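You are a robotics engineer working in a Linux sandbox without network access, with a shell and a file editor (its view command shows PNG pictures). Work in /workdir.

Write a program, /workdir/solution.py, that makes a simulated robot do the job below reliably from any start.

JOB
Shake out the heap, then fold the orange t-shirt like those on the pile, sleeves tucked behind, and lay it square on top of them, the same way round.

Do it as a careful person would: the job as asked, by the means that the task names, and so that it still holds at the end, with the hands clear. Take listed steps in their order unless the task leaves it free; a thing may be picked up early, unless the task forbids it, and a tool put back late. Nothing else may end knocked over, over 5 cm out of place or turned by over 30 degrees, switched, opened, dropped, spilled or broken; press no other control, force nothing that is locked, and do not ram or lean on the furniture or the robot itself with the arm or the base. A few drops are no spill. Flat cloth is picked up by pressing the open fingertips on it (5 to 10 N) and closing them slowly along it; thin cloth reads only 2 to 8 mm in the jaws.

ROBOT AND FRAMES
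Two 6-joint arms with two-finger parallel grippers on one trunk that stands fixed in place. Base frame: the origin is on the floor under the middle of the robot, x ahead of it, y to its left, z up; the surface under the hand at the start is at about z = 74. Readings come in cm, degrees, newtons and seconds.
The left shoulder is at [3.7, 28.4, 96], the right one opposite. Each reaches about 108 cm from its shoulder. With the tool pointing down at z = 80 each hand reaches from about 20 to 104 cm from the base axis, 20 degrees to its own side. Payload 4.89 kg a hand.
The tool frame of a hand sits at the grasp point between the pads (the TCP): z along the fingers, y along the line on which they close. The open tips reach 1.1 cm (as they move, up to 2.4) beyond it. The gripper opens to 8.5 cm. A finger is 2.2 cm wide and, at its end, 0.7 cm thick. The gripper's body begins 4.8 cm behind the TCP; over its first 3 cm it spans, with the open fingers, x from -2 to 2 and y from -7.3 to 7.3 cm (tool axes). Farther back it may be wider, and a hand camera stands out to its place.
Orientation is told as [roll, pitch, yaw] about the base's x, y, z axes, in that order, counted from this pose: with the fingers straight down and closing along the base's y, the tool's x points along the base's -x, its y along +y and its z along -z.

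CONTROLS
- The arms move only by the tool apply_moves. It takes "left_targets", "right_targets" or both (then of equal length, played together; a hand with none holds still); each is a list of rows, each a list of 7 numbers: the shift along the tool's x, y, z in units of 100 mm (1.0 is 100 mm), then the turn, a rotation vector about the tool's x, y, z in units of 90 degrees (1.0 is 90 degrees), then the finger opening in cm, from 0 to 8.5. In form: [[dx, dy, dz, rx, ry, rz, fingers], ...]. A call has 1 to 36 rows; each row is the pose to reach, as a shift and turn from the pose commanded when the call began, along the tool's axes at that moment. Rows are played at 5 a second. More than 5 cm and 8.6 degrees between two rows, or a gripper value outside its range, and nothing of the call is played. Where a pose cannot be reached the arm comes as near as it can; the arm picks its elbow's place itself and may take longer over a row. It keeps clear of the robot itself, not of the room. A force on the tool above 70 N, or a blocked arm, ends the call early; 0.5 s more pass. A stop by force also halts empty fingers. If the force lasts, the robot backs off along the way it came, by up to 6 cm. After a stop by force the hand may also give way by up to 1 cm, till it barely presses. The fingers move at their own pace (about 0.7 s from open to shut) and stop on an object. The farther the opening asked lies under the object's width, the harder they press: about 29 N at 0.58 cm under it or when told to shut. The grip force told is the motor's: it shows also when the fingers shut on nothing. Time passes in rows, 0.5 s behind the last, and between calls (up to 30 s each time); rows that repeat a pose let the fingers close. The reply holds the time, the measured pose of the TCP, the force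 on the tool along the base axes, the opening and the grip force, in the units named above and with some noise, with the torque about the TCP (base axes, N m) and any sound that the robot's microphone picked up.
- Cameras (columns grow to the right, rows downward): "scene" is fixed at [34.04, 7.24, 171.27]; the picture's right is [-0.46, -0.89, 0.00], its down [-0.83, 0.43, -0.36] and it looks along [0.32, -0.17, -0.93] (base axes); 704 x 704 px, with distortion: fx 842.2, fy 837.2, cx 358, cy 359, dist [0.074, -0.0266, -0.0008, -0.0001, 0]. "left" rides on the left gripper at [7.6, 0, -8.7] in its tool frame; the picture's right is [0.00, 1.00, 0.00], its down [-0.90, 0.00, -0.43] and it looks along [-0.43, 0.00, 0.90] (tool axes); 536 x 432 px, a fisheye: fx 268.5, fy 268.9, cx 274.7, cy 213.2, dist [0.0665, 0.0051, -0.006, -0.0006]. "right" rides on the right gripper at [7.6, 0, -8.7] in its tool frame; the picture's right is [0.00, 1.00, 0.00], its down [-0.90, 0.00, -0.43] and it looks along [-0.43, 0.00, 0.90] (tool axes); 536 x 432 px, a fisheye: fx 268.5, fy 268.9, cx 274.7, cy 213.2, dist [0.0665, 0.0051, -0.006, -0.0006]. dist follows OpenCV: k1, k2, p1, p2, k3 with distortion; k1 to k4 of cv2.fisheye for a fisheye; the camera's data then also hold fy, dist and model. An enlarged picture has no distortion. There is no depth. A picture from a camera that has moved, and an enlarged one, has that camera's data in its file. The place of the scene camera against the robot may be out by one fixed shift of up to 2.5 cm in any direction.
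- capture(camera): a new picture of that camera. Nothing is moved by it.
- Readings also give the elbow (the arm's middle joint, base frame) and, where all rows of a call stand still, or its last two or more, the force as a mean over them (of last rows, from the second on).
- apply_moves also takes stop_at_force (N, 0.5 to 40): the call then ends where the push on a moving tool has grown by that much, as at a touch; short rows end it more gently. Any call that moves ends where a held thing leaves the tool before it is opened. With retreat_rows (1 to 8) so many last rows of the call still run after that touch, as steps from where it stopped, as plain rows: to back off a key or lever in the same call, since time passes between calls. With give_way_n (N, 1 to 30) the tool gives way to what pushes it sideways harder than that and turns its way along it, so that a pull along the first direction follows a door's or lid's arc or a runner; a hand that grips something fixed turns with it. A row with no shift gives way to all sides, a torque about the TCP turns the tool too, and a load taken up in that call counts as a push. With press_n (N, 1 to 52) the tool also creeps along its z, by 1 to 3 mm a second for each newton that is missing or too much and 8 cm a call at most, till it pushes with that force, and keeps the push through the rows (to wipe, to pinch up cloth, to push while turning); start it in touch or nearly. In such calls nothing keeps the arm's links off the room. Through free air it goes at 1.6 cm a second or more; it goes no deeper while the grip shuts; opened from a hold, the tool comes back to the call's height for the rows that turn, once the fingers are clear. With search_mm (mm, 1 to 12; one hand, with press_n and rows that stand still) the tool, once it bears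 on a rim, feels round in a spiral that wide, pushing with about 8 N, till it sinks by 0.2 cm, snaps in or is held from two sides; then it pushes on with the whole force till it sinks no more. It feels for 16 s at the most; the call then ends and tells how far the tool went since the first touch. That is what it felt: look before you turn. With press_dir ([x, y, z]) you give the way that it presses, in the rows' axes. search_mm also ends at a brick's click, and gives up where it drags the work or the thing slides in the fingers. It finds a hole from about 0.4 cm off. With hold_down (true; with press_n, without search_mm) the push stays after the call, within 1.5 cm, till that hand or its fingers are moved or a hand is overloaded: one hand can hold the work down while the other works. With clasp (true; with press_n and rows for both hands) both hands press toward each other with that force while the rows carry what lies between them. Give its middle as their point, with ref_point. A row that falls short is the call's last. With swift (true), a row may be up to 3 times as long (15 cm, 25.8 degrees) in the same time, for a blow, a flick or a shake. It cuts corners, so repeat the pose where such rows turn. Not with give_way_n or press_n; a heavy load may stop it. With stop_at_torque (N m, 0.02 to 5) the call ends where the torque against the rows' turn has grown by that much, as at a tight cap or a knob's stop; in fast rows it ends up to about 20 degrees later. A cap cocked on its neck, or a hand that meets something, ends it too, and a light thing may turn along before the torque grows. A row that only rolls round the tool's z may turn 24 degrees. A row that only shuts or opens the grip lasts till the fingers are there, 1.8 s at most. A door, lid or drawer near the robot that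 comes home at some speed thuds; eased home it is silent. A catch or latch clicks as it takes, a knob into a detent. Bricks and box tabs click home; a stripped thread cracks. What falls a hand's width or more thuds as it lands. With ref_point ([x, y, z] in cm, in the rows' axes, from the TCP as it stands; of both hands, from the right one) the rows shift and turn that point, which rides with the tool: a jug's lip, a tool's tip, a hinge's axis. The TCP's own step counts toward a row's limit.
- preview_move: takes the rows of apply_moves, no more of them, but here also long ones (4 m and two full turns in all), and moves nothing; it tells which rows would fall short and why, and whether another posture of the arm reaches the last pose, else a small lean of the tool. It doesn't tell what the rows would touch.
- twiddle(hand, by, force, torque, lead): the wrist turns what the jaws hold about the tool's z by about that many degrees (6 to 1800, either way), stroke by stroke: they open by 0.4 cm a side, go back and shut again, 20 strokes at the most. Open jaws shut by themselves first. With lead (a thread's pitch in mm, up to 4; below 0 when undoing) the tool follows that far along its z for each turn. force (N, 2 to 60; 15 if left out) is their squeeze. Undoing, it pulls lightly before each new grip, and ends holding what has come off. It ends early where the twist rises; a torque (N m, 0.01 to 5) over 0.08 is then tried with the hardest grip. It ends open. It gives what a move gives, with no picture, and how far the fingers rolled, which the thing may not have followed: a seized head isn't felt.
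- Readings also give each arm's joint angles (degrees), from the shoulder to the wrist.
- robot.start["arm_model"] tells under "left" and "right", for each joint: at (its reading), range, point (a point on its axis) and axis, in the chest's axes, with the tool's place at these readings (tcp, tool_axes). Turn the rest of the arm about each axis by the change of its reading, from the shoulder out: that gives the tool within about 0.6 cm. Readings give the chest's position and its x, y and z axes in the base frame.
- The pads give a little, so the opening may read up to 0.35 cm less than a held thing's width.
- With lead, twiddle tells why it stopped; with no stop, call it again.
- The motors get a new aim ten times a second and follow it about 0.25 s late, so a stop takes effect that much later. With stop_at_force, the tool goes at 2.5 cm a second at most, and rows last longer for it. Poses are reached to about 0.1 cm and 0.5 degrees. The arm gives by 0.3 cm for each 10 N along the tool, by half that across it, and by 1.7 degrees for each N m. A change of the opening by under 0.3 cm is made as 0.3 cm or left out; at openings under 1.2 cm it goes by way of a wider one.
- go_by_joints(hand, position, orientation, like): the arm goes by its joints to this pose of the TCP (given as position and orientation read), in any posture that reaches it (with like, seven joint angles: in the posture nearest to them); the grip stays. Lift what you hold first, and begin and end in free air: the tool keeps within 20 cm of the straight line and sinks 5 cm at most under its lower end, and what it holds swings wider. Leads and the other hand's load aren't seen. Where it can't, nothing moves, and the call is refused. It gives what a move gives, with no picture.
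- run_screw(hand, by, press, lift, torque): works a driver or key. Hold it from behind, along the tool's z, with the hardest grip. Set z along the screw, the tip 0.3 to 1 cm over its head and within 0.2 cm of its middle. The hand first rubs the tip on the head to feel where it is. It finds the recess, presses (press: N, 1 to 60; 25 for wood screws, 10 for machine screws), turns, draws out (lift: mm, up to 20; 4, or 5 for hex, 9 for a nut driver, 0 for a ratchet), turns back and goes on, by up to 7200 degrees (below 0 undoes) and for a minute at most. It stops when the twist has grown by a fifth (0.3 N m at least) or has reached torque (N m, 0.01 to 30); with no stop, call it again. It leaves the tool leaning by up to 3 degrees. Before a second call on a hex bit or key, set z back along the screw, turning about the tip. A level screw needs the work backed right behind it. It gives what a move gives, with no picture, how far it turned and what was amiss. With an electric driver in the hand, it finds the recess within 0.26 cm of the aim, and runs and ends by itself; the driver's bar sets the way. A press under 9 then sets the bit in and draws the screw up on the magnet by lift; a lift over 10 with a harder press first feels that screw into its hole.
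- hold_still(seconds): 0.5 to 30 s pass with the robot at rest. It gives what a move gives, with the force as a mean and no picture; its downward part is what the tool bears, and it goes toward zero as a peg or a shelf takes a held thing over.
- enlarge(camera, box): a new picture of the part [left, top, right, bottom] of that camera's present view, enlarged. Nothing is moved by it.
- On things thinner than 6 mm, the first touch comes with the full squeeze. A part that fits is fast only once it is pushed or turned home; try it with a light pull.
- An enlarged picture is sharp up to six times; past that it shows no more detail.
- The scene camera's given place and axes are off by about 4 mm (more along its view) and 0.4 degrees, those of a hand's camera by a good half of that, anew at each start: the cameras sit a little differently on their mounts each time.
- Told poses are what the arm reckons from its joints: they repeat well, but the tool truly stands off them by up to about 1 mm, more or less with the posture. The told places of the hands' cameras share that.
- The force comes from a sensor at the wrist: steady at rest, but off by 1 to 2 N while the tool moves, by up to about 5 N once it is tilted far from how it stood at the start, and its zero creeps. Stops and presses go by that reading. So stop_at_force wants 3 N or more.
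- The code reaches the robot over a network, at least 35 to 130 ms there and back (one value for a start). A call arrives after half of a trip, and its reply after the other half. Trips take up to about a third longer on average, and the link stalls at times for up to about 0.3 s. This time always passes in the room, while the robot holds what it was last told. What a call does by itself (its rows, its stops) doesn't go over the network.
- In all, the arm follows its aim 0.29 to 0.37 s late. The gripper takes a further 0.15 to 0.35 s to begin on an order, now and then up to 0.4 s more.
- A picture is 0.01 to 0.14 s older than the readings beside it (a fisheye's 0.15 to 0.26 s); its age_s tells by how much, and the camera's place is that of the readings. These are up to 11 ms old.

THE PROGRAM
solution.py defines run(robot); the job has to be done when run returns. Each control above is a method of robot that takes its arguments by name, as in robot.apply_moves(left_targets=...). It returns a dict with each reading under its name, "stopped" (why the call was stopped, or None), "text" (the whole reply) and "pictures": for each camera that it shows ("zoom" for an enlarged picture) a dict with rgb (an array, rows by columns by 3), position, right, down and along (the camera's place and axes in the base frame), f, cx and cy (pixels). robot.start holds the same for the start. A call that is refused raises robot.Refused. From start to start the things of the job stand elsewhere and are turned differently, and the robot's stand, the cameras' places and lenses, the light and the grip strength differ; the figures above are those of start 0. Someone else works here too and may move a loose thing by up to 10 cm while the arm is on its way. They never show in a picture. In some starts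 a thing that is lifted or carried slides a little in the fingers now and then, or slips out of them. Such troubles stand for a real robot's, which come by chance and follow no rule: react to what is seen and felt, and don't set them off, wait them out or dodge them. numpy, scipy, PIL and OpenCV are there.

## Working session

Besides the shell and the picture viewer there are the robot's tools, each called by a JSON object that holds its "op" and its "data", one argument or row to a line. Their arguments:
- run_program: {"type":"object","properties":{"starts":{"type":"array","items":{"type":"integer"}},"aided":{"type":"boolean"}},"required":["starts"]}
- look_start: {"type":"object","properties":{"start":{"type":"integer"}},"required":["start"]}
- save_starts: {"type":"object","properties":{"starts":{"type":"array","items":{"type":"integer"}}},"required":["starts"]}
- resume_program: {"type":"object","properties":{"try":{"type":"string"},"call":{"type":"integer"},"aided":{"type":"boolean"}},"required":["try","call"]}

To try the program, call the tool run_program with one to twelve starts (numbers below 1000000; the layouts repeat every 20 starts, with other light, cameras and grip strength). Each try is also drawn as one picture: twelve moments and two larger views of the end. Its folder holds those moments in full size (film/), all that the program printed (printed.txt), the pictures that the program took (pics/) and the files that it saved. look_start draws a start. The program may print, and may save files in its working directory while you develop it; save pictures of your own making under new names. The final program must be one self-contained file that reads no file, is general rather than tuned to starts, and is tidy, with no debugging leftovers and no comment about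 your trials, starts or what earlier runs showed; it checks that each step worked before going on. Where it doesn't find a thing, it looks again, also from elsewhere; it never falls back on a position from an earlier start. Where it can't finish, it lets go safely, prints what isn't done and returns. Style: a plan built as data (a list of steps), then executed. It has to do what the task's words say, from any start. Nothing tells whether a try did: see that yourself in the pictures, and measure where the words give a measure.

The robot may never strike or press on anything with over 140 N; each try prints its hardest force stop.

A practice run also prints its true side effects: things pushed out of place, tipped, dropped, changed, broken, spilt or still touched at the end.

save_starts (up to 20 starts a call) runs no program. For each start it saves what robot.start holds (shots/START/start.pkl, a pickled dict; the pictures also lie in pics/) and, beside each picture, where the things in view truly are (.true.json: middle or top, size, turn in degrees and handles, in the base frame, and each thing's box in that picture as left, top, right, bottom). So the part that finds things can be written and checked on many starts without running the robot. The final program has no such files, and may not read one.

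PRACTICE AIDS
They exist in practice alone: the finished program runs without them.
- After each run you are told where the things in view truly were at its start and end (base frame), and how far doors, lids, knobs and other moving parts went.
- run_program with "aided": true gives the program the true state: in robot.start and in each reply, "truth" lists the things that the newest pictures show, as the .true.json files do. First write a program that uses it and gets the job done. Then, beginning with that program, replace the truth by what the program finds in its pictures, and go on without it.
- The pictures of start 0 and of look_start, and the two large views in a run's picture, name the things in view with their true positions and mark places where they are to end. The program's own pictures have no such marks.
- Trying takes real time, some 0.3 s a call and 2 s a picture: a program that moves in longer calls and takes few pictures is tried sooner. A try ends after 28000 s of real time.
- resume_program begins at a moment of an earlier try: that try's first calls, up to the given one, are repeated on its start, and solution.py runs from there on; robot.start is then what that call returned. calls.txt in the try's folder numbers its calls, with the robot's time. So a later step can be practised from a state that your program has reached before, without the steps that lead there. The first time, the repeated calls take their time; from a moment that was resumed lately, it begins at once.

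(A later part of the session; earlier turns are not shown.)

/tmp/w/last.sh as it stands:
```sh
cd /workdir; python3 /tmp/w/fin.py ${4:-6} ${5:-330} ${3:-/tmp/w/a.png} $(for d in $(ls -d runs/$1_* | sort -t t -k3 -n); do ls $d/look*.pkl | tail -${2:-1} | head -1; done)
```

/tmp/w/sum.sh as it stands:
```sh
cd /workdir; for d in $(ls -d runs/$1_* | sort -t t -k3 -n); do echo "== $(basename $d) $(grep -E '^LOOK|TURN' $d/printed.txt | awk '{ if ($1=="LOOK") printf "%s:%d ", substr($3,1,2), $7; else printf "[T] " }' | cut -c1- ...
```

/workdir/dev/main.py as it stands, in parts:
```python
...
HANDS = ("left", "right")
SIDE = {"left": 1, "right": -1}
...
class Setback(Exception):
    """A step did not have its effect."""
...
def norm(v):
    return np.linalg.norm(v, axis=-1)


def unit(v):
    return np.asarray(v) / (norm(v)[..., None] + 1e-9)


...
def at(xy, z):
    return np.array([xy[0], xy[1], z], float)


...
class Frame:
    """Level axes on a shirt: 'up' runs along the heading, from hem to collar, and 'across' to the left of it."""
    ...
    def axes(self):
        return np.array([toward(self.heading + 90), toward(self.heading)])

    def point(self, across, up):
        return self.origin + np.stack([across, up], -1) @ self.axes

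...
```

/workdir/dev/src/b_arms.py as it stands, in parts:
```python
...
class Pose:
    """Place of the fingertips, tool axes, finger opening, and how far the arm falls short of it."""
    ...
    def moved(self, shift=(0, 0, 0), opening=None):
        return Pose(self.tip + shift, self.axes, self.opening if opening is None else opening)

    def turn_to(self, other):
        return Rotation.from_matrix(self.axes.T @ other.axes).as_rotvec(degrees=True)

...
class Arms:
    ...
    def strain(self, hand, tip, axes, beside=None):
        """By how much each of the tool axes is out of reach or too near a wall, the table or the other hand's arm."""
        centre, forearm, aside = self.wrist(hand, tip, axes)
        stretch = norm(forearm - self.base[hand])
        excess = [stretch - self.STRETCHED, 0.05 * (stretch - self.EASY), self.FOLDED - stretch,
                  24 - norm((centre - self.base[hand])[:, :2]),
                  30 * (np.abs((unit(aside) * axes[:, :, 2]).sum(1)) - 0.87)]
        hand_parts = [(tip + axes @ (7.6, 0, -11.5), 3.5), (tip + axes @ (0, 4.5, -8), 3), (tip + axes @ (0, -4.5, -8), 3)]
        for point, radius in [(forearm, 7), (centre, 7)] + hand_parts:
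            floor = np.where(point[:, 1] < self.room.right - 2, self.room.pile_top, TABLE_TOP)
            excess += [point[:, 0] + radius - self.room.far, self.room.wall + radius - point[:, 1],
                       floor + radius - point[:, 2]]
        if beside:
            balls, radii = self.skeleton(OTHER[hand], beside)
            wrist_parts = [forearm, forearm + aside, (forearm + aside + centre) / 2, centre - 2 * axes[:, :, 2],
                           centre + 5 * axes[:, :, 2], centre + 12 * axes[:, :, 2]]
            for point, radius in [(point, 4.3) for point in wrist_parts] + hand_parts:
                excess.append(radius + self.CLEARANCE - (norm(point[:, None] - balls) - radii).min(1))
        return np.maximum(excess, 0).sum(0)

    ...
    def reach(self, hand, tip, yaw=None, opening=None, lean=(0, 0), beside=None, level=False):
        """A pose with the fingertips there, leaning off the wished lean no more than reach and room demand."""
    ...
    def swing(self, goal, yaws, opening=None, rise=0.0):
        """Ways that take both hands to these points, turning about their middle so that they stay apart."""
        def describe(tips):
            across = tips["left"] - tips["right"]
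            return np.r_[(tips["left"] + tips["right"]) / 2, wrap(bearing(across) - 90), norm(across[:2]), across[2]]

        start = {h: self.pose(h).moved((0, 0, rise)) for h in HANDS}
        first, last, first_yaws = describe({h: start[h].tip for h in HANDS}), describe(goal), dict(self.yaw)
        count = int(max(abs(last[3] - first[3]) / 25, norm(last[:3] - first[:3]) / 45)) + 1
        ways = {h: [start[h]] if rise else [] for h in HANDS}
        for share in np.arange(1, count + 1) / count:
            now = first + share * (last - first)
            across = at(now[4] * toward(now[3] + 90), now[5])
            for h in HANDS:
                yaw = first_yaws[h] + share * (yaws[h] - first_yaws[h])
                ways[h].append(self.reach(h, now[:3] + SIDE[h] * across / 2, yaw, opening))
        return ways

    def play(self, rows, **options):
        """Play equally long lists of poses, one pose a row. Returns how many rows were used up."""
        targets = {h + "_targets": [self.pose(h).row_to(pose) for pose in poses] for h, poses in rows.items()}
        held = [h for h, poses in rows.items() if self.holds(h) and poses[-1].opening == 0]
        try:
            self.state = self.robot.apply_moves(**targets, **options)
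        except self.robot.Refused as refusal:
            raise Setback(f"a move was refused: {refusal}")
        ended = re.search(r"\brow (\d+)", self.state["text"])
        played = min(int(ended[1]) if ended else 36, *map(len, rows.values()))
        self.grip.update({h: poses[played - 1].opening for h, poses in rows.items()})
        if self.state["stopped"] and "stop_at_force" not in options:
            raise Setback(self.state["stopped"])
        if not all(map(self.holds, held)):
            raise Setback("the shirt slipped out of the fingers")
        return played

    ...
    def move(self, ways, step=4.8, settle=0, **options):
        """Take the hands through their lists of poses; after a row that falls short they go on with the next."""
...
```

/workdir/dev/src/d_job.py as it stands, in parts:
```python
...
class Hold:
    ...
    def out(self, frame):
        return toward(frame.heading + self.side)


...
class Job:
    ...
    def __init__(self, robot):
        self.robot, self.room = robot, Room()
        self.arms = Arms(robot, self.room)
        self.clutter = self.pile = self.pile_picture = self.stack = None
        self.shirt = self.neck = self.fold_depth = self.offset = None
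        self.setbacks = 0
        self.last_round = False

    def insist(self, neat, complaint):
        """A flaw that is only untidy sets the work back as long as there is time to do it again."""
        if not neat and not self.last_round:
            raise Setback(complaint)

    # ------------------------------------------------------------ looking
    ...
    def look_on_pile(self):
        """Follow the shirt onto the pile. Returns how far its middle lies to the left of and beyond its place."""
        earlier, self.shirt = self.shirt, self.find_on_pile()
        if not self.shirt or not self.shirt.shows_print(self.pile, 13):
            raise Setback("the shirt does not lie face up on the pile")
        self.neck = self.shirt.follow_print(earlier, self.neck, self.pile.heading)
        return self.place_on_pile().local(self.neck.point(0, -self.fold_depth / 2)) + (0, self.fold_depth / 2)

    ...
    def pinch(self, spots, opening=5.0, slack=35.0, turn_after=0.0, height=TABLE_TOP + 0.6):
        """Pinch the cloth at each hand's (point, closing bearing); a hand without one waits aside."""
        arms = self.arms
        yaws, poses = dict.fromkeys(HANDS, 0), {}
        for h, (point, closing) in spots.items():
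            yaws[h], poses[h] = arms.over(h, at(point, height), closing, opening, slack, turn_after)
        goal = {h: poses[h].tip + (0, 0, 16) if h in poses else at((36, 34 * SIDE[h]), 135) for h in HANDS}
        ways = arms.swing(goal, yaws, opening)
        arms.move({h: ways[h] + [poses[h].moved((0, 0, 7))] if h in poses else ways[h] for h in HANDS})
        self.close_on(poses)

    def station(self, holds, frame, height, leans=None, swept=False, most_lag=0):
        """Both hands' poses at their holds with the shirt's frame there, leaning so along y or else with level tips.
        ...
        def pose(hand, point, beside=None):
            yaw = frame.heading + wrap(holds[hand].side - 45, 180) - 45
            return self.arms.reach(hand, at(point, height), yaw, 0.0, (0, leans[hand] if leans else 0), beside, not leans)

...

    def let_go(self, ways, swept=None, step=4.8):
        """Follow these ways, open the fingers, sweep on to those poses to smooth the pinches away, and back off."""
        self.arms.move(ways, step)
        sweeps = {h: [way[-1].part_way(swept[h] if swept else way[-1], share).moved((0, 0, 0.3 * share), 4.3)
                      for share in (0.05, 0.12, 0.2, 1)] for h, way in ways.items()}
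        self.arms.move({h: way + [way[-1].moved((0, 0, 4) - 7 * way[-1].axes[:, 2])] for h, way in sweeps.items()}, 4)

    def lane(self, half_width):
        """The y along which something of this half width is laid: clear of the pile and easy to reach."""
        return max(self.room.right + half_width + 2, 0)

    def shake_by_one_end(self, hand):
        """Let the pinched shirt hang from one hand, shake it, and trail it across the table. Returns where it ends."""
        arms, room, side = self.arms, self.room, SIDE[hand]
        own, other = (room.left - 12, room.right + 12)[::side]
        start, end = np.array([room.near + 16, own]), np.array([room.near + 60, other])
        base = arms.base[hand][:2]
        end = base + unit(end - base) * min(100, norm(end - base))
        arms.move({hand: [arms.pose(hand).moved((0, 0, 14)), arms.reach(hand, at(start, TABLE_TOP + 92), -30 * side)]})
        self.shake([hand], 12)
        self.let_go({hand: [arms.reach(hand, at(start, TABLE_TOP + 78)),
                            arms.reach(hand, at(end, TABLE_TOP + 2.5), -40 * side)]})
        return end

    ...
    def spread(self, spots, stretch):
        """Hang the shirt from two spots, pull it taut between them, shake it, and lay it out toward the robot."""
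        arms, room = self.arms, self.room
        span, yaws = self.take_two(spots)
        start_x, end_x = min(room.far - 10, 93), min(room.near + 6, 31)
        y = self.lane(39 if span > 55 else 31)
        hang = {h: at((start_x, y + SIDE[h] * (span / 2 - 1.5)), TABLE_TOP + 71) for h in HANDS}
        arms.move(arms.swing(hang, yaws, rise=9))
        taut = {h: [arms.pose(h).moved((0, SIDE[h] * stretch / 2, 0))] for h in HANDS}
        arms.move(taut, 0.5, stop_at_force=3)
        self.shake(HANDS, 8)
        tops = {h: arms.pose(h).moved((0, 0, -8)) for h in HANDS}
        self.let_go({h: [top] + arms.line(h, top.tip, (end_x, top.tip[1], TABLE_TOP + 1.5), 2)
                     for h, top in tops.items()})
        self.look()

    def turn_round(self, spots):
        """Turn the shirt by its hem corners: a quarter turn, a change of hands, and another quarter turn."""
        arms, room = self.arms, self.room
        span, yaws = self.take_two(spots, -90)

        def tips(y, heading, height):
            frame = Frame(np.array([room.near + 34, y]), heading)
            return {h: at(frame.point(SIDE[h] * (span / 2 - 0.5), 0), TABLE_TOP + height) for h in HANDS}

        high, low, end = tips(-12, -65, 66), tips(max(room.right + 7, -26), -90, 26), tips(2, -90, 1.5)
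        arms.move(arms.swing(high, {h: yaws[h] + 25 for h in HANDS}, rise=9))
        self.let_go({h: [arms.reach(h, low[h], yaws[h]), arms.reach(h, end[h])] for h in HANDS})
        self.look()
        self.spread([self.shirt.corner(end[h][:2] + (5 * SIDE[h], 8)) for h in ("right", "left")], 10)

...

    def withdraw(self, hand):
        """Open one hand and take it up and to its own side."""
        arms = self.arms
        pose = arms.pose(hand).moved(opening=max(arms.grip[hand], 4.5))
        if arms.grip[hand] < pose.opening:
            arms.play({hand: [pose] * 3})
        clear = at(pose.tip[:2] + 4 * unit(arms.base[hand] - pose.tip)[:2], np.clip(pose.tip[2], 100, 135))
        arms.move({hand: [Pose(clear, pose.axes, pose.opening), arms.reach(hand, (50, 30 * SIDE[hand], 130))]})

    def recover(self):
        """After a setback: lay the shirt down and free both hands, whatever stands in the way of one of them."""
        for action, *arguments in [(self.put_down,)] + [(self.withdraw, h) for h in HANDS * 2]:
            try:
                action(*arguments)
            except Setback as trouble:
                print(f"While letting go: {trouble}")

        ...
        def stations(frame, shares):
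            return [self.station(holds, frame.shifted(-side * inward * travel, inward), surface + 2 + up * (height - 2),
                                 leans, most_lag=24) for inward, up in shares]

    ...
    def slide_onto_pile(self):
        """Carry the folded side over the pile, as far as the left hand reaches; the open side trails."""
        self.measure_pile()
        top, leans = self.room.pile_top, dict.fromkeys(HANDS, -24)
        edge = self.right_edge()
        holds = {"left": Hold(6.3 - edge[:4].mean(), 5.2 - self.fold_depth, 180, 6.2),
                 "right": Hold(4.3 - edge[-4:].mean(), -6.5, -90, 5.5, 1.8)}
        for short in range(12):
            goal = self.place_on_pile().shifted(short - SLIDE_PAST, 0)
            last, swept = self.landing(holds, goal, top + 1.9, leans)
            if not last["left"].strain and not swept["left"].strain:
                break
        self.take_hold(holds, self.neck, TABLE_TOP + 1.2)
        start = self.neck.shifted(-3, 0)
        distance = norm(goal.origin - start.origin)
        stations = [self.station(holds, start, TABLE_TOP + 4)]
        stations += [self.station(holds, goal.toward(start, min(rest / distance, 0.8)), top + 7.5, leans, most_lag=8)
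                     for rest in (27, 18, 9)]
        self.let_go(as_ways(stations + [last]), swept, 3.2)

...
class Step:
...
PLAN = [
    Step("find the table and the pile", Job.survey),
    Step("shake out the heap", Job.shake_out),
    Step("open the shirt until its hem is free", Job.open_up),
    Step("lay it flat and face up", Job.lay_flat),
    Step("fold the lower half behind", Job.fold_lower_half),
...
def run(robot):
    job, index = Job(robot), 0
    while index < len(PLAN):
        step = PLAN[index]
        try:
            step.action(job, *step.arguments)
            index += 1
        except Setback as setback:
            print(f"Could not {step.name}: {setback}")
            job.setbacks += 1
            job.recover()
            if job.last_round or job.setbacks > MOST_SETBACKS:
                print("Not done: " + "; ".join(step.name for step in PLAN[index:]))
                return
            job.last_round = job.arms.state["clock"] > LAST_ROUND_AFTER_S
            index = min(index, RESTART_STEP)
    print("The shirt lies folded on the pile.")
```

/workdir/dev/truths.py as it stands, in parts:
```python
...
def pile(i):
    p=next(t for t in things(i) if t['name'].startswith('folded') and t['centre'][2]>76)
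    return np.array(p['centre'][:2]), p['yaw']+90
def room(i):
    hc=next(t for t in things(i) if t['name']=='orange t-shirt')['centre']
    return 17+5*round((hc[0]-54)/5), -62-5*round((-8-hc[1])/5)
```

View /tmp/w/a.png

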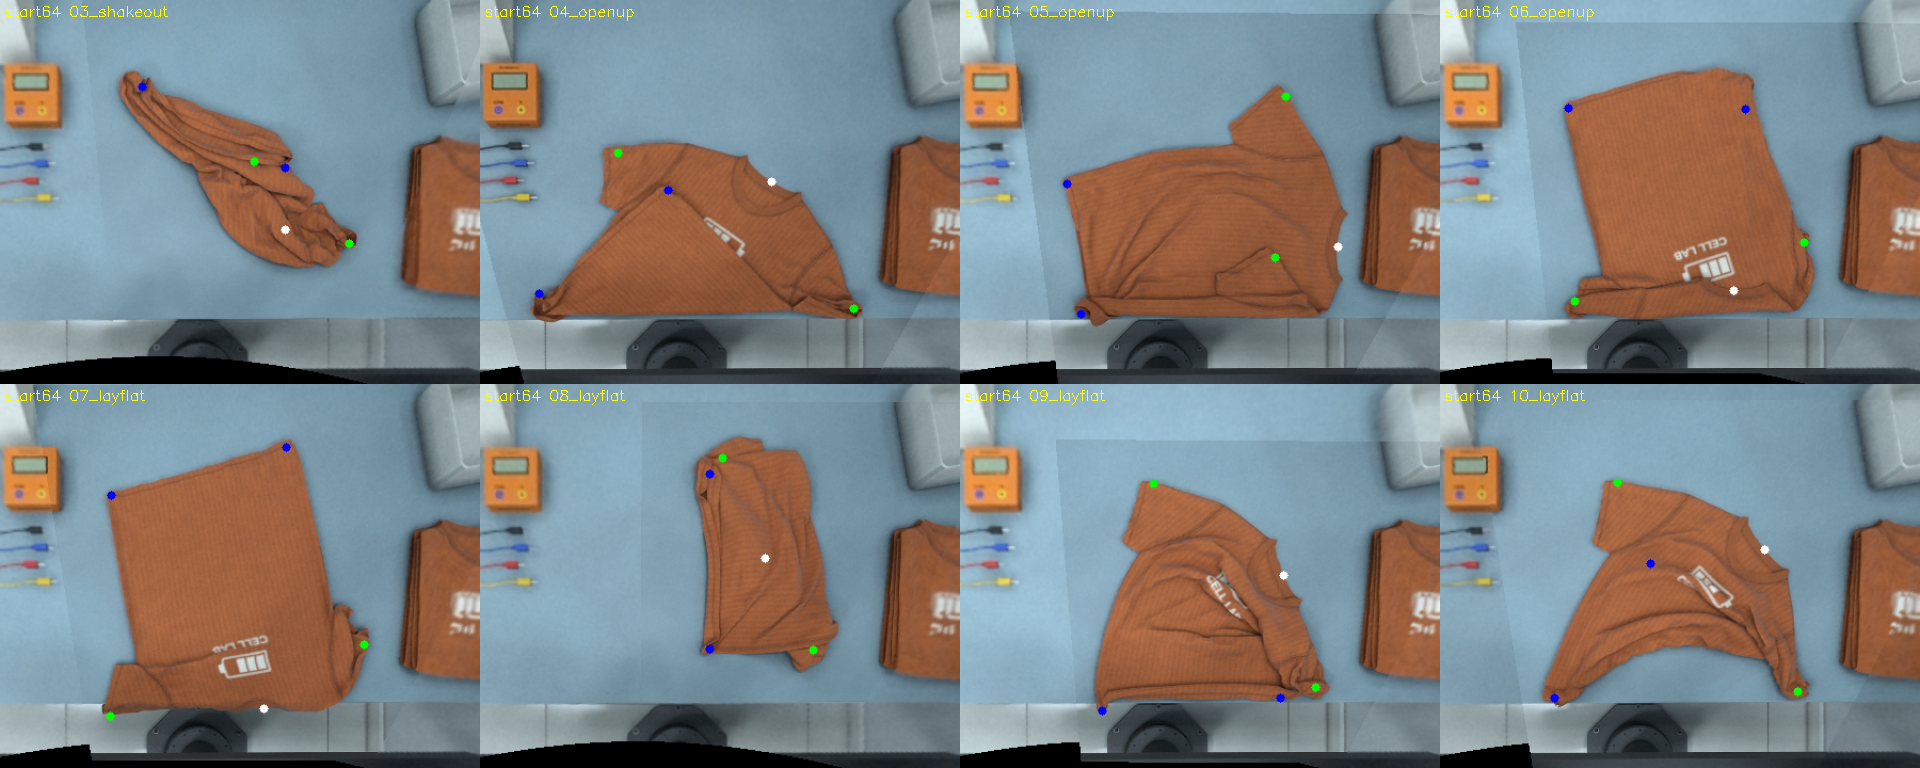

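```bash
cd /workdir; cp -r dev/src dev/src_v025; python3 - <<'E'
def sub(p,*pairs):
    s=open(p).read()
    for a,b in pairs:
        assert s.count(a)==1,(s.count(a),a); s=s.replace(a,b)
    open(p,'w').write(s)
sub('dev/src/b_arms.py',
('''        if self.state["stopped"] and "stop_at_force" not in options:''','''        if self.state["stopped"] and not {"stop_at_force", "press_n"} & set(options):'''),
('''    def turn_to(self, other):''','''    def lifted(self, height):
        """This pose higher up and, where it is near the robot's shoulders, farther out."""
        return self.moved((np.clip(32 - self.tip[0], 0, height / 2), 0, height))

    def turn_to(self, other):'''),
('''                       floor + radius - point[:, 2]]
''','''                       floor + radius - point[:, 2], radius + 9 - norm(point - self.base[hand] - aside)]
'''),
('''self.pose(h).moved((0, 0, rise)) for h''','''self.pose(h).lifted(rise) for h'''),
)
sub('dev/src/d_job.py',
('''poses[h].tip + (0, 0, 16) if h''','''poses[h].lifted(16).tip if h'''),
('''ways[h] + [poses[h].moved((0, 0, 7))] if''','''ways[h] + [poses[h].lifted(7)] if'''),
('''[arms.pose(hand).moved((0, 0, 14)), arms''','''[arms.pose(hand).lifted(14), arms'''),
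('''        start_x, end_x = min(room.far - 10, 93), min(room.near + 6, 31)
        y = self.lane(39 if span > 55 else 31)
''','''        start_x = min(room.far - 10, 93)
        end_x, y = (31, self.lane(39)) if span > 55 else (min(room.near + 6, 31), self.lane(31))
'''),
('''tips(2, -90, 1.5)''','''tips(9, -90, 1.5)'''),
('''    def let_go(self, ways, swept=None, step=4.8):''','''    def let_go(self, ways, swept=None, step=4.8, back=()):'''),
('''        self.arms.move({h: way + [way[-1].moved((0, 0, 4) - 7 * way[-1].axes[:, 2])] for h, way in sweeps.items()}, 4)
''','''        for h, way in sweeps.items():
            way.append(way[-1].moved((0, 0, 3) - (2 if back else 8) * way[-1].axes[:, 2]))
            way += [station[h].moved(opening=4.3) for station in back]
        self.arms.move(sweeps, 4)
'''),
('''swept, 3.2)''','''swept, 3.2, stations[:1:-1])'''),
('''    def withdraw(self, hand):
        """Open one hand and take it up and to its own side."""''','''    def withdraw(self, hand, first):
        """Open one hand and take it up and to its own side, beginning with these shares of the way along x, y, z."""'''),
('''        clear = at(pose.tip[:2] + 4 * unit(arms.base[hand] - pose.tip)[:2], np.clip(pose.tip[2], 100, 135))
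        arms.move({hand: [Pose(clear, pose.axes, pose.opening), arms.reach(hand, (50, 30 * SIDE[hand], 130))]})
''','''        rest = arms.reach(hand, (50, 30 * SIDE[hand], 130))
        if norm(rest.tip - pose.tip) > 2:
            arms.move({hand: [pose.moved(first * (rest.tip - pose.tip)), rest]})
'''),
('''        for action, *arguments in [(self.put_down,)] + [(self.withdraw, h) for h in HANDS * 2]:''',
'''        ways_out = [(0.15, 0.1, 0.4), (0, 0.5, 0.08), (0.6, 0, 0.08), (0, 0, 0.5)]
        for action, *arguments in [(self.put_down,)] + [(self.withdraw, h, first) for first in ways_out for h in HANDS]:'''),
('''        self.last_round = False

''','''        self.last_round = False
        self.flaws = []

'''),
('''        if not neat and not self.last_round:
            raise Setback(complaint)
''','''        if neat:
            return
        if not self.last_round:
            raise Setback(complaint)
        self.flaws.append(complaint)
'''),
('''    print("The shirt lies folded on the pile.")''','''    print("The shirt lies folded on the pile.")
    for flaw in job.flaws:
        print(f"Not done neatly: {flaw}")'''),
)
E
cat > dev/var.py <<'E'

STRICT = False
LAST_ROUND_AFTER_S = 200
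def configure(robot): pass
def pat(job):
    arms, top = job.arms, job.room.pile_top
    f = Frame(job.pile.middle, job.pile.heading)
    for across in 10, -10:
        way = []
        for up in (-11, -7, 6, 10)[::1 if across > 0 else -1]:
            p = arms.reach('right', at(f.point(across, up), top + 1.7), f.heading - 90, 8.5, (0, -24 * (across < 0)), None, True)
            way += [p.moved((0, 0, 5.5)), p.moved((0, 0, 1.5)), p, p, p, p.moved((0, 0, 4.5))]
        arms.move({'right': [way[0].moved((0, 0, 3))]})
        arms.move({'right': way})
    job.look_on_pile()
PLAN.append(Step('pat', pat))
E
sh dev/build.sh; bash /tmp/w/fk.sh 0 4 9 16 19 7
```

```text
== 0
   #104 rows 12 t 240.6 +3.1 real 0 L [37.9, -36.2, 87.4] [0, -24, -90] o4.30  R [63.2, -38.2, 87.4] [-24, 0, 0] o4.30    !! WALL r3 right body 0.7
The shirt lies folded on the pile.
== 4
   #62 rows 7 t 149.5 +2.1 real 0 L [83.2, 9.0, 89.0] [0, 0, -57] o4.30  R [40.2, 9.0, 89.0] [0, 0, 45] o4.30    !! ARMS r6 elb-w3 1.5
The shirt lies folded on the pile.
== 9
The shirt lies folded on the pile.
== 16
   #104 rows 13 t 243.0 +3.3 real 0 L [33.0, -45.6, 87.4] [2, -24, -95] o4.30  R [58.0, -49.4, 87.4] [-24, -2, -4] o4.30    !! ARMS r6 w2-sh 1.4
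The shirt lies folded on the pile.
== 19
   #108 rows 4 t 252.3 +1.5 real 0 R [42.4, -69.0, 81.1] [0, 0, 0] o5.50    !! WALL r2 right body 0.7
   #109 rows 8 t 254.6 +2.3 real 0 R [42.5, -66.3, 81.2] [0, 0, 0] o0.70  {'press_n': 7}  !! WALL r0 right body 0.7
   #111 rows 7 t 258.4 +2.1 real 0 R [42.0, -68.3, 91.7] [-32, 0, 0] o4.30    !! WALL r3 right body 0.9
The shirt lies folded on the pile.
== 7
   #104 rows 12 t 241.0 +3.1 real 0 L [31.3, -40.1, 87.4] [1, -24, -94] o4.30  R [56.4, -43.5, 87.4] [-24, -1, -3] o4.30    !! WALL r3 right body -0.1
   #110 rows 11 t 257.1 +2.9 real 0 L [28.3, -55.7, 100.6] [22, -40, -133] o0.70  R [50.3, -60.0, 101.2] [-11, -9, -4] o0.70    !! WALL r8 right body 1.0
The shirt lies folded on the pile.
```

{"op": "run_program", "data": {
  "starts": [96,99,84,65,74,67,61,66,68,70,71,75],
  "aided": true
}}

```text
start 96: the program ran to its end; ended at 350 s after 142 calls; force stops 0; side effects: none; picture: runs/026_start96/film.png
truly, at the start (base frame, cm): orange t-shirt middle [53.3, -24.2, 79.4], its own corners (two of the hem, then the upper outer ends) [[45.0, -20.2, 74.2], [47.5, -22.0, 74.2], [44.4, -29.0, 76.6], [45.5, -28.3, 74.1]], the middle of its top edge [56.2, -25.1, 82.7], 10% lying open; folded orange t-shirt middle [44.2, -58.3, 76.9], turned -94.0 degrees; folded orange t-shirt middle [45.8, -58.4, 74.9], turned -96.0 degrees; white shirt tub middle [83.9, -58.0, 78.2], turned -90.0 degrees
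truly, at the end (base frame, cm): orange t-shirt middle [42.4, -58.0, 79.4], its own corners (two of the hem, then the upper outer ends) [[53.3, -59.4, 79.7], [50.6, -60.1, 78.8], [48.5, -53.4, 78.9], [49.4, -53.0, 79.4]], the middle of its top edge [61.0, -58.7, 78.1], 27% lying open

start 99: the program ran to its end; ended at 302 s after 132 calls; force stops 0; side effects: none; picture: runs/026_start99/film.png
truly, at the start (base frame, cm): orange t-shirt middle [53.2, -21.7, 78.4], its own corners (two of the hem, then the upper outer ends) [[43.8, -22.5, 74.4], [54.3, -19.9, 74.2], [45.2, -34.3, 75.2], [46.3, -15.8, 74.1]], the middle of its top edge [64.1, -24.9, 74.5], 12% lying open; folded orange t-shirt middle [43.8, -59.8, 76.9], turned -88.0 degrees; folded orange t-shirt middle [45.4, -59.2, 74.9], turned -90.0 degrees
truly, at the end (base frame, cm): orange t-shirt middle [42.3, -59.0, 79.1], its own corners (two of the hem, then the upper outer ends) [[54.0, -58.7, 79.2], [52.2, -62.7, 79.8], [49.2, -52.4, 78.1], [49.7, -60.9, 78.9]], the middle of its top edge [59.9, -57.4, 78.1], 28% lying open

start 84: the program ran to its end; ended at 307 s after 135 calls; force stops 0; side effects: none; picture: runs/026_start84/film.png
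truly, at the start (base frame, cm): orange t-shirt middle [64.8, -23.8, 79.4], its own corners (two of the hem, then the upper outer ends) [[73.0, -27.7, 74.2], [70.5, -25.9, 74.2], [73.6, -18.9, 76.6], [72.5, -19.7, 74.1]], the middle of its top edge [61.8, -22.8, 82.7], 10% lying open; folded orange t-shirt middle [51.7, -54.5, 76.9], turned -93.0 degrees; folded orange t-shirt middle [53.4, -54.7, 74.9], turned -96.0 degrees
truly, at the end (base frame, cm): orange t-shirt middle [49.8, -55.3, 79.4], its own corners (two of the hem, then the upper outer ends) [[61.6, -56.5, 78.8], [60.8, -58.4, 78.9], [57.4, -48.3, 78.0], [53.4, -51.6, 78.3]], the middle of its top edge [68.6, -55.0, 78.1], 28% lying open

start 65: the program ran to its end; ended at 603 s after 250 calls; force stops 0; side effects: none; picture: runs/026_start65/film.png
truly, at the start (base frame, cm): orange t-shirt middle [59.8, -13.8, 79.4], its own corners (two of the hem, then the upper outer ends) [[68.0, -17.7, 74.2], [65.5, -15.9, 74.2], [68.6, -8.9, 76.6], [67.5, -9.7, 74.1]], the middle of its top edge [56.8, -12.8, 82.7], 10% lying open; folded orange t-shirt middle [47.6, -44.6, 76.9], turned -75.0 degrees; folded orange t-shirt middle [48.8, -43.5, 74.9], turned -78.0 degrees
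truly, at the end (base frame, cm): orange t-shirt middle [56.2, 6.6, 74.7], its own corners (two of the hem, then the upper outer ends) [[29.3, 29.7, 76.6], [29.1, -11.0, 75.3], [69.9, -18.4, 74.2], [71.4, 30.0, 74.1]], the middle of its top edge [85.6, 3.6, 74.2], 77% lying open

start 74: the program ran to its end; ended at 479 s after 206 calls; force stops 0; side effects: none; picture: runs/026_start74/film.png
truly, at the start (base frame, cm): orange t-shirt middle [53.2, -9.2, 79.4], its own corners (two of the hem, then the upper outer ends) [[45.0, -5.2, 74.2], [47.5, -7.0, 74.2], [44.4, -14.0, 76.6], [45.5, -13.3, 74.1]], the middle of its top edge [56.2, -10.2, 82.7], 10% lying open; white shirt tub middle [84.0, -41.7, 78.2], turned -86.0 degrees; folded orange t-shirt middle [41.9, -42.1, 76.9], turned -88.0 degrees; folded orange t-shirt middle [43.6, -41.6, 74.9], turned -91.0 degrees
truly, at the end (base frame, cm): orange t-shirt middle [45.5, 7.1, 75.1], its own corners (two of the hem, then the upper outer ends) [[26.5, 30.1, 74.8], [52.0, 19.5, 75.0], [23.9, -21.2, 75.2], [74.6, 22.4, 74.6]], the middle of its top edge [59.7, -12.2, 74.2], 55% lying open

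start 67: the program ran to its end; ended at 357 s after 146 calls; force stops 0; side effects: none; picture: runs/026_start67/film.png
truly, at the start (base frame, cm): orange t-shirt middle [53.2, -14.2, 79.4], its own corners (two of the hem, then the upper outer ends) [[45.0, -10.2, 74.2], [47.5, -12.0, 74.2], [44.4, -19.0, 76.6], [45.5, -18.3, 74.1]], the middle of its top edge [56.2, -15.1, 82.7], 10% lying open; folded orange t-shirt middle [41.3, -49.3, 76.9], turned -93.0 degrees; folded orange t-shirt middle [43.0, -49.3, 74.9], turned -95.0 degrees
truly, at the end (base frame, cm): orange t-shirt middle [39.8, -49.9, 79.2], its own corners (two of the hem, then the upper outer ends) [[51.0, -48.8, 79.0], [48.9, -53.4, 78.4], [47.8, -44.5, 78.0], [45.4, -49.0, 81.0]], the middle of its top edge [58.2, -50.5, 78.8], 28% lying open

start 61: the program ran to its end; ended at 295 s after 124 calls; force stops 0; side effects: none; picture: runs/026_start61/film.png
truly, at the start (base frame, cm): orange t-shirt middle [53.2, -11.7, 78.4], its own corners (two of the hem, then the upper outer ends) [[43.8, -12.5, 74.4], [54.2, -9.9, 74.2], [45.2, -24.3, 75.2], [46.3, -5.8, 74.1]], the middle of its top edge [64.1, -14.9, 74.5], 12% lying open; folded orange t-shirt middle [46.0, -46.1, 76.9], turned -95.0 degrees; folded orange t-shirt middle [47.7, -46.4, 74.9], turned -98.0 degrees; white shirt tub middle [81.9, -49.8, 78.2], turned -90.0 degrees
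truly, at the end (base frame, cm): orange t-shirt middle [45.2, -47.8, 79.4], its own corners (two of the hem, then the upper outer ends) [[54.8, -49.8, 79.3], [54.8, -51.1, 78.8], [54.4, -42.5, 78.3], [51.7, -48.5, 78.6]], the middle of its top edge [64.2, -47.1, 78.2], 29% lying open

start 66: the program ran to its end; ended at 324 s after 136 calls; force stops 0; side effects: none; picture: runs/026_start66/film.png
truly, at the start (base frame, cm): orange t-shirt middle [59.8, -13.8, 79.4], its own corners (two of the hem, then the upper outer ends) [[68.0, -17.8, 74.2], [65.5, -16.0, 74.2], [68.6, -9.0, 76.6], [67.5, -9.7, 74.1]], the middle of its top edge [56.8, -12.8, 82.7], 10% lying open; folded orange t-shirt middle [45.6, -45.0, 76.9], turned -92.0 degrees; folded orange t-shirt middle [47.3, -45.0, 74.9], turned -95.0 degrees; white shirt tub middle [84.8, -48.6, 78.2], turned -100.0 degrees
truly, at the end (base frame, cm): orange t-shirt middle [44.0, -46.3, 79.5], its own corners (two of the hem, then the upper outer ends) [[38.6, -36.3, 78.4], [51.7, -49.1, 79.3], [53.1, -40.0, 78.1], [52.1, -44.1, 78.8]], the middle of its top edge [63.4, -45.9, 78.1], 29% lying open

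start 68: the program ran to its end; ended at 390 s after 158 calls; force stops 0; side effects: none; picture: runs/026_start68/film.png
truly, at the start (base frame, cm): orange t-shirt middle [54.8, -16.3, 78.4], its own corners (two of the hem, then the upper outer ends) [[64.2, -15.4, 74.4], [53.8, -18.1, 74.2], [62.9, -3.7, 75.2], [61.7, -22.2, 74.1]], the middle of its top edge [43.9, -13.1, 74.5], 12% lying open; white shirt tub middle [81.4, -49.0, 78.2], turned -100.0 degrees; folded orange t-shirt middle [42.0, -43.7, 76.9], turned -95.0 degrees; folded orange t-shirt middle [43.6, -44.0, 74.9], turned -97.0 degrees
truly, at the end (base frame, cm): orange t-shirt middle [40.5, -44.0, 79.3], its own corners (two of the hem, then the upper outer ends) [[51.6, -46.4, 79.3], [53.4, -49.2, 78.5], [46.1, -42.0, 79.3], [45.8, -43.0, 80.9]], the middle of its top edge [58.9, -44.7, 78.1], 28% lying open

start 70: the program ran to its end; ended at 327 s after 138 calls; force stops 0; side effects: none; picture: runs/026_start70/film.png
truly, at the start (base frame, cm): orange t-shirt middle [54.8, -8.8, 79.4], its own corners (two of the hem, then the upper outer ends) [[63.0, -12.7, 74.2], [60.5, -10.9, 74.2], [63.6, -3.9, 76.6], [62.5, -4.7, 74.1]], the middle of its top edge [51.8, -7.8, 82.7], 10% lying open; folded orange t-shirt middle [44.0, -40.5, 76.9], turned -87.0 degrees; folded orange t-shirt middle [45.5, -39.8, 74.9], turned -90.0 degrees; white shirt tub middle [82.1, -43.9, 78.2], turned -77.0 degrees
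truly, at the end (base frame, cm): orange t-shirt middle [42.3, -41.8, 79.4], its own corners (two of the hem, then the upper outer ends) [[40.0, -37.1, 78.5], [55.8, -44.3, 78.9], [46.9, -33.7, 78.0], [45.1, -39.5, 79.6]], the middle of its top edge [60.2, -41.4, 78.2], 27% lying open

start 71: the program ran to its end; ended at 258 s after 112 calls; force stops 0; side effects: none; picture: runs/026_start71/film.png
truly, at the start (base frame, cm): orange t-shirt middle [59.8, -13.8, 79.4], its own corners (two of the hem, then the upper outer ends) [[68.0, -17.7, 74.2], [65.5, -15.9, 74.2], [68.6, -8.9, 76.6], [67.5, -9.7, 74.1]], the middle of its top edge [56.8, -12.8, 82.7], 10% lying open; folded orange t-shirt middle [44.7, -44.8, 76.9], turned -88.0 degrees; folded orange t-shirt middle [46.5, -44.3, 74.9], turned -91.0 degrees
truly, at the end (base frame, cm): orange t-shirt middle [41.6, -45.0, 79.9], its own corners (two of the hem, then the upper outer ends) [[35.0, -30.7, 78.4], [38.0, -37.8, 79.3], [51.2, -41.3, 79.3], [53.8, -42.6, 78.3]], the middle of its top edge [62.9, -45.1, 78.1], 27% lying open

start 75: the program ran to its end; ended at 350 s after 146 calls; force stops 0; side effects: none; picture: runs/026_start75/film.png
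truly, at the start (base frame, cm): orange t-shirt middle [59.8, -13.8, 79.4], its own corners (two of the hem, then the upper outer ends) [[68.0, -17.8, 74.2], [65.5, -16.0, 74.2], [68.6, -9.0, 76.6], [67.5, -9.7, 74.1]], the middle of its top edge [56.8, -12.8, 82.7], 10% lying open; folded orange t-shirt middle [49.3, -45.6, 76.9], turned -93.0 degrees; folded orange t-shirt middle [51.0, -45.7, 74.9], turned -96.0 degrees
truly, at the end (base frame, cm): orange t-shirt middle [47.5, -46.7, 79.1], its own corners (two of the hem, then the upper outer ends) [[59.5, -47.5, 78.1], [57.5, -53.9, 78.4], [53.9, -40.6, 78.0], [54.2, -48.3, 78.4]], the middle of its top edge [66.6, -46.9, 78.1], 29% lying open
```

```bash
cd /workdir; sh /tmp/w/sum.sh 026; for d in runs/026_*; do echo $d $(grep "^LOOK.*final" $d/printed.txt | sed 's/.*, //'); done; sh /tmp/w/last.sh 026 2 /tmp/w/a.png 4 440
```

```text
== 026_start61 sh:426 sh:912 sh:951 op:2113 op:2520 la:2990 fo:1717 tu:1328 fi:1219 fi:987 fi:992 
ONPILE mid [-0.6 -0.1] turn -1.6 edge [14.2 14.4 13.9 14.4 14.2 14.3] box 36.0 x 36.9 stack 36.0 x 37.2 bare 1.0 out 0.3
ONPILE mid [-0.6  0.6] turn 1.1 edge [14.4 14.4 14.5 14.7 14.6 14.6] box 27.8 x 37.7 stack 28.5 x 37.8 bare 1.5 out 1.1
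ONPILE mid [-1.1  0.7] turn 0.8 edge [14.  14.3 14.1 14.4 14.4 14.4] box 28.1 x 37.9 stack 28.6 x 37.9 bare 1.6 out 1.0
== 026_start65 sh:357 sh:797 sh:975 op:1850 la:2491 sh:2489 sh:881 sh:982 op:1732 op:2083 la:2223 la:2342 la:2377 la:2374 la:2390 sh:2392 sh:909 sh:939 op:1641 la:2674 [T] la:1370 la:2714 
Could not lay it flat and face up: the shirt does not lie flat and face up
Could not lay it flat and face up: the shirt does not lie flat and face up
Could not lay it flat and face up: the shirt does not lie flat and face up
Not done: lay it flat and face up; fold the lower half behind; tuck the right side and sleeve behind; bring the folded side over the pile; draw it to the pile's edge; tuck the left side and sleeve beh
== 026_start66 sh:366 sh:887 sh:959 op:1916 op:2858 op:2701 la:2836 fo:1751 tu:1413 fi:1241 fi:983 fi:987 
ONPILE mid [-1.3 -0.5] turn -1.0 edge [14.3 13.9 13.5 12.9 13.  12.6] box 34.9 x 38.2 stack 34.9 x 38.4 bare 0.5 out 1.7
ONPILE mid [-0.2  0.3] turn -0.4 edge [15.2 14.8 14.5 14.1 13.8 13.7] box 27.2 x 38.2 stack 27.2 x 38.2 bare 1.0 out 1.1
ONPILE mid [-0.3  0.3] turn -0.6 edge [15.1 14.8 14.4 14.1 13.7 13.6] box 27.2 x 38.2 stack 27.2 x 38.2 bare 1.0 out 1.1
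== 026_start67 sh:389 sh:948 sh:988 op:2415 op:2484 la:2976 [T] la:1730 la:2940 fo:1785 tu:1385 fi:1196 fi:975 fi:979 
ONPILE mid [-1.5 -0.7] turn -1.9 edge [13.9 13.6 12.9 11.8 12.1 12. ] box 34.7 x 37.1 stack 34.7 x 37.3 bare 0.5 out 0.5
ONPILE mid [-0.3  0.1] turn 0.9 edge [14.5 14.5 14.2 14.  14.2 14.2] box 28.0 x 37.0 stack 28.0 x 37.3 bare 0.5 out 0.8
ONPILE mid [-0.5  0.1] turn 1.0 edge [14.2 14.2 14.  13.7 14.  14. ] box 28.3 x 37.1 stack 28.3 x 37.1 bare 0.5 out 0.6
== 026_start68 sh:444 sh:970 sh:840 op:1935 op:2633 op:2739 [T] la:1420 la:3064 la:3140 fo:1801 tu:1365 fi:1190 fi:945 fi:949 
ONPILE mid [-2.3 -1.2] turn 1.0 edge [12.1 12.4 12.3 12.1 11.6 11.7] box 35.0 x 36.6 stack 35.0 x 36.8 bare 1.0 out 0.6
ONPILE mid [-0.8 -0.1] turn 1.3 edge [13.1 12.9 13.  13.1 13.5 13.6] box 27.4 x 36.5 stack 27.4 x 36.5 bare 0.5 out 0.7
ONPILE mid [-0.9 -0.2] turn 1.4 edge [13.  13.1 13.2 13.1 13.4 13.3] box 27.4 x 36.5 stack 27.4 x 36.5 bare 0.0 out 0.6
== 026_start70 sh:354 sh:921 sh:922 op:1829 la:2983 [T] la:1240 la:2889 fo:1744 tu:1305 fi:1147 fi:927 fi:936 
ONPILE mid [-1.  -0.2] turn -0.9 edge [13.9 13.7 13.2 12.3 12.4 12.2] box 34.5 x 35.6 stack 34.5 x 35.8 bare 0.7 out 0.6
ONPILE mid [0.3 0.8] turn 4.3 edge [16.2 16.  15.2 14.5 14.  13.3] box 28.7 x 35.4 stack 28.6 x 35.7 bare 2.0 out 1.0
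ONPILE mid [-0.1  0.9] turn 3.7 edge [15.9 15.7 14.9 14.6 13.8 13. ] box 28.7 x 35.6 stack 28.6 x 35.7 bare 2.0 out 1.3
== 026_start71 sh:360 sh:861 sh:1030 op:2228 la:2857 fo:1680 tu:1344 fi:1176 fi:927 fi:932 
ONPILE mid [-0.1 -0.9] turn 1.3 edge [13.  12.5 12.4 13.1 12.8 13.5] box 33.7 x 37.2 stack 34.2 x 37.3 bare 1.0 out 0.8
ONPILE mid [-0.3 -0.5] turn 0.5 edge [13.3 13.1 12.3 12.1 12.5 13.3] box 25.7 x 38.8 stack 26.9 x 38.8 bare 2.5 out 1.2
FLAW it does not lie square on the pile
FLAW it has not the pile's size
ONPILE mid [-0.1 -0.5] turn 1.2 edge [13.3 13.2 12.4 12.3 12.8 13.7] box 25.7 x 38.8 stack 26.9 x 38.8 bare 2.0 out 0.9
== 026_start74 sh:376 sh:814 sh:976 op:927 sh:926 sh:942 sh:1029 op:2220 op:2420 la:2769 sh:2770 sh:791 sh:1068 op:1325 op:1707 la:2251 la:1901 
Could not open the shirt until its hem is free: the arms cannot follow their way
Could not lay it flat and face up: the shirt does not lie flat and face up
Could not lay it flat and face up: the shirt does not lie flat and face up
Not done: lay it flat and face up; fold the lower half behind; tuck the right side and sleeve behind; bring the folded side over the pile; draw it to the pile's edge; tuck the left side and sleeve beh
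== 026_start75 sh:358 sh:879 sh:819 op:1954 op:2514 la:2829 [T] la:1559 la:2902 fo:1736 tu:1380 fi:1234 fi:996 fi:999 
ONPILE mid [-0.5 -0.1] turn 0.5 edge [14.9 14.8 14.7 14.4 14.1 13.9] box 35.7 x 36.8 stack 35.7 x 37.1 bare 0.5 out 0.7
ONPILE mid [-0.5  0.1] turn 1.2 edge [15.1 15.1 14.8 14.6 14.5 14.5] box 28.7 x 36.8 stack 28.7 x 36.8 bare 1.5 out 0.6
ONPILE mid [-0.5  0.1] turn 1.1 edge [15.1 14.9 14.8 14.6 14.3 14.5] box 28.5 x 36.8 stack 28.7 x 36.8 bare 1.0 out 0.6
== 026_start84 sh:379 sh:911 sh:895 op:1956 op:2735 la:3006 fo:1712 tu:1344 fi:1177 fi:1171 fi:968 fi:968 
ONPILE mid [ 0.6 -0.8] turn 0.5 edge [14.2 14.9 14.8 14.7 14.4 14. ] box 35.0 x 36.8 stack 35.0 x 36.9 bare 1.5 out 0.3
ONPILE mid [-0.2 -0.6] turn 2.6 edge [13.6 13.9 13.5 13.1 14.2 14.3] box 35.0 x 36.5 stack 35.0 x 36.7 bare 1.6 out 0.4
ONPILE mid [ 0.2 -0.1] turn 0.0 edge [14.6 14.8 14.4 13.8 14.1 14.2] box 27.5 x 37.3 stack 27.5 x 37.5 bare 1.0 out 0.4
ONPILE mid [ 0.2 -0.2] turn 0.1 edge [14.6 14.8 14.4 13.8 14.2 14.1] box 27.7 x 37.3 stack 27.5 x 37.6 bare 1.0 out 0.3
== 026_start96 sh:389 sh:976 sh:1083 op:2365 la:2989 [T] la:1678 la:2866 fo:1753 tu:1314 fi:1144 fi:1167 fi:926 fi:936 
ONPILE mid [ 1.7 -0.3] turn -0.4 edge [14.1 13.9 13.7 13.5 13.3 12.8] box 32.8 x 37.8 stack 34.6 x 38.3 bare 2.5 out 0.3
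ONPILE mid [-0.4 -0.2] turn 2.0 edge [12.8 12.8 12.8 12.3 13.3 12.8] box 34.5 x 37.8 stack 34.6 x 37.8 bare 1.0 out 0.1
ONPILE mid [ 0.4 -0.1] turn 1.6 edge [13.7 13.6 13.6 13.1 13.3 13.3] box 26.6 x 38.0 stack 27.3 x 37.9 bare 1.5 out 0.7
ONPILE mid [ 0.5 -0.2] turn 1.0 edge [14.  13.9 13.8 13.2 13.4 13.3] box 26.8 x 37.9 stack 27.3 x 38.1 bare 1.1 out 0.5
== 026_start99 sh:420 sh:1093 sh:1113 op:2125 op:2594 la:2937 fo:1732 tu:1330 fi:1010 fi:1145 fi:940 fi:948 
ONPILE mid [ 5.1 -0.3] turn -0.2 edge [14.4 14.  13.8 13.4 13.3 12.8] box 29.4 x 36.3 stack 34.2 x 36.5 bare 5.5 out 0.5
ONPILE mid [-1.1 -0.3] turn 2.9 edge [12.  12.1 11.9 12.3 12.4 12.8] box 34.4 x 36.6 stack 34.4 x 36.6 bare 1.1 out 0.2
ONPILE mid [ 0.6 -0.4] turn 1.7 edge [14.  14.  13.8 14.  14.  14. ] box 26.9 x 36.1 stack 27.9 x 36.5 bare 2.0 out 1.7
FLAW something sticks out
ONPILE mid [ 0.7 -0.4] turn 1.1 edge [14.2 14.2 14.4 13.8 14.  13.9] box 27.4 x 36.1 stack 28.2 x 36.5 bare 2.0 out 1.3
runs/026_start61 81.5) 83.6) 83.5)
runs/026_start65
runs/026_start66 81.7) 83.6) 83.5)
runs/026_start67 81.9) 82.6) 82.5)
runs/026_start68 82.0) 82.7) 82.6)
runs/026_start70 82.8) 83.6) 83.6)
runs/026_start71 83.1) 85.6) 85.4)
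runs/026_start74
runs/026_start75 82.4) 82.0) 81.5)
runs/026_start84 81.9) 81.8) 83.0) 82.9)
runs/026_start96 81.8) 81.6) 83.3) 83.2)
runs/026_start99 82.0) 81.8) 82.1) 81.7)
```

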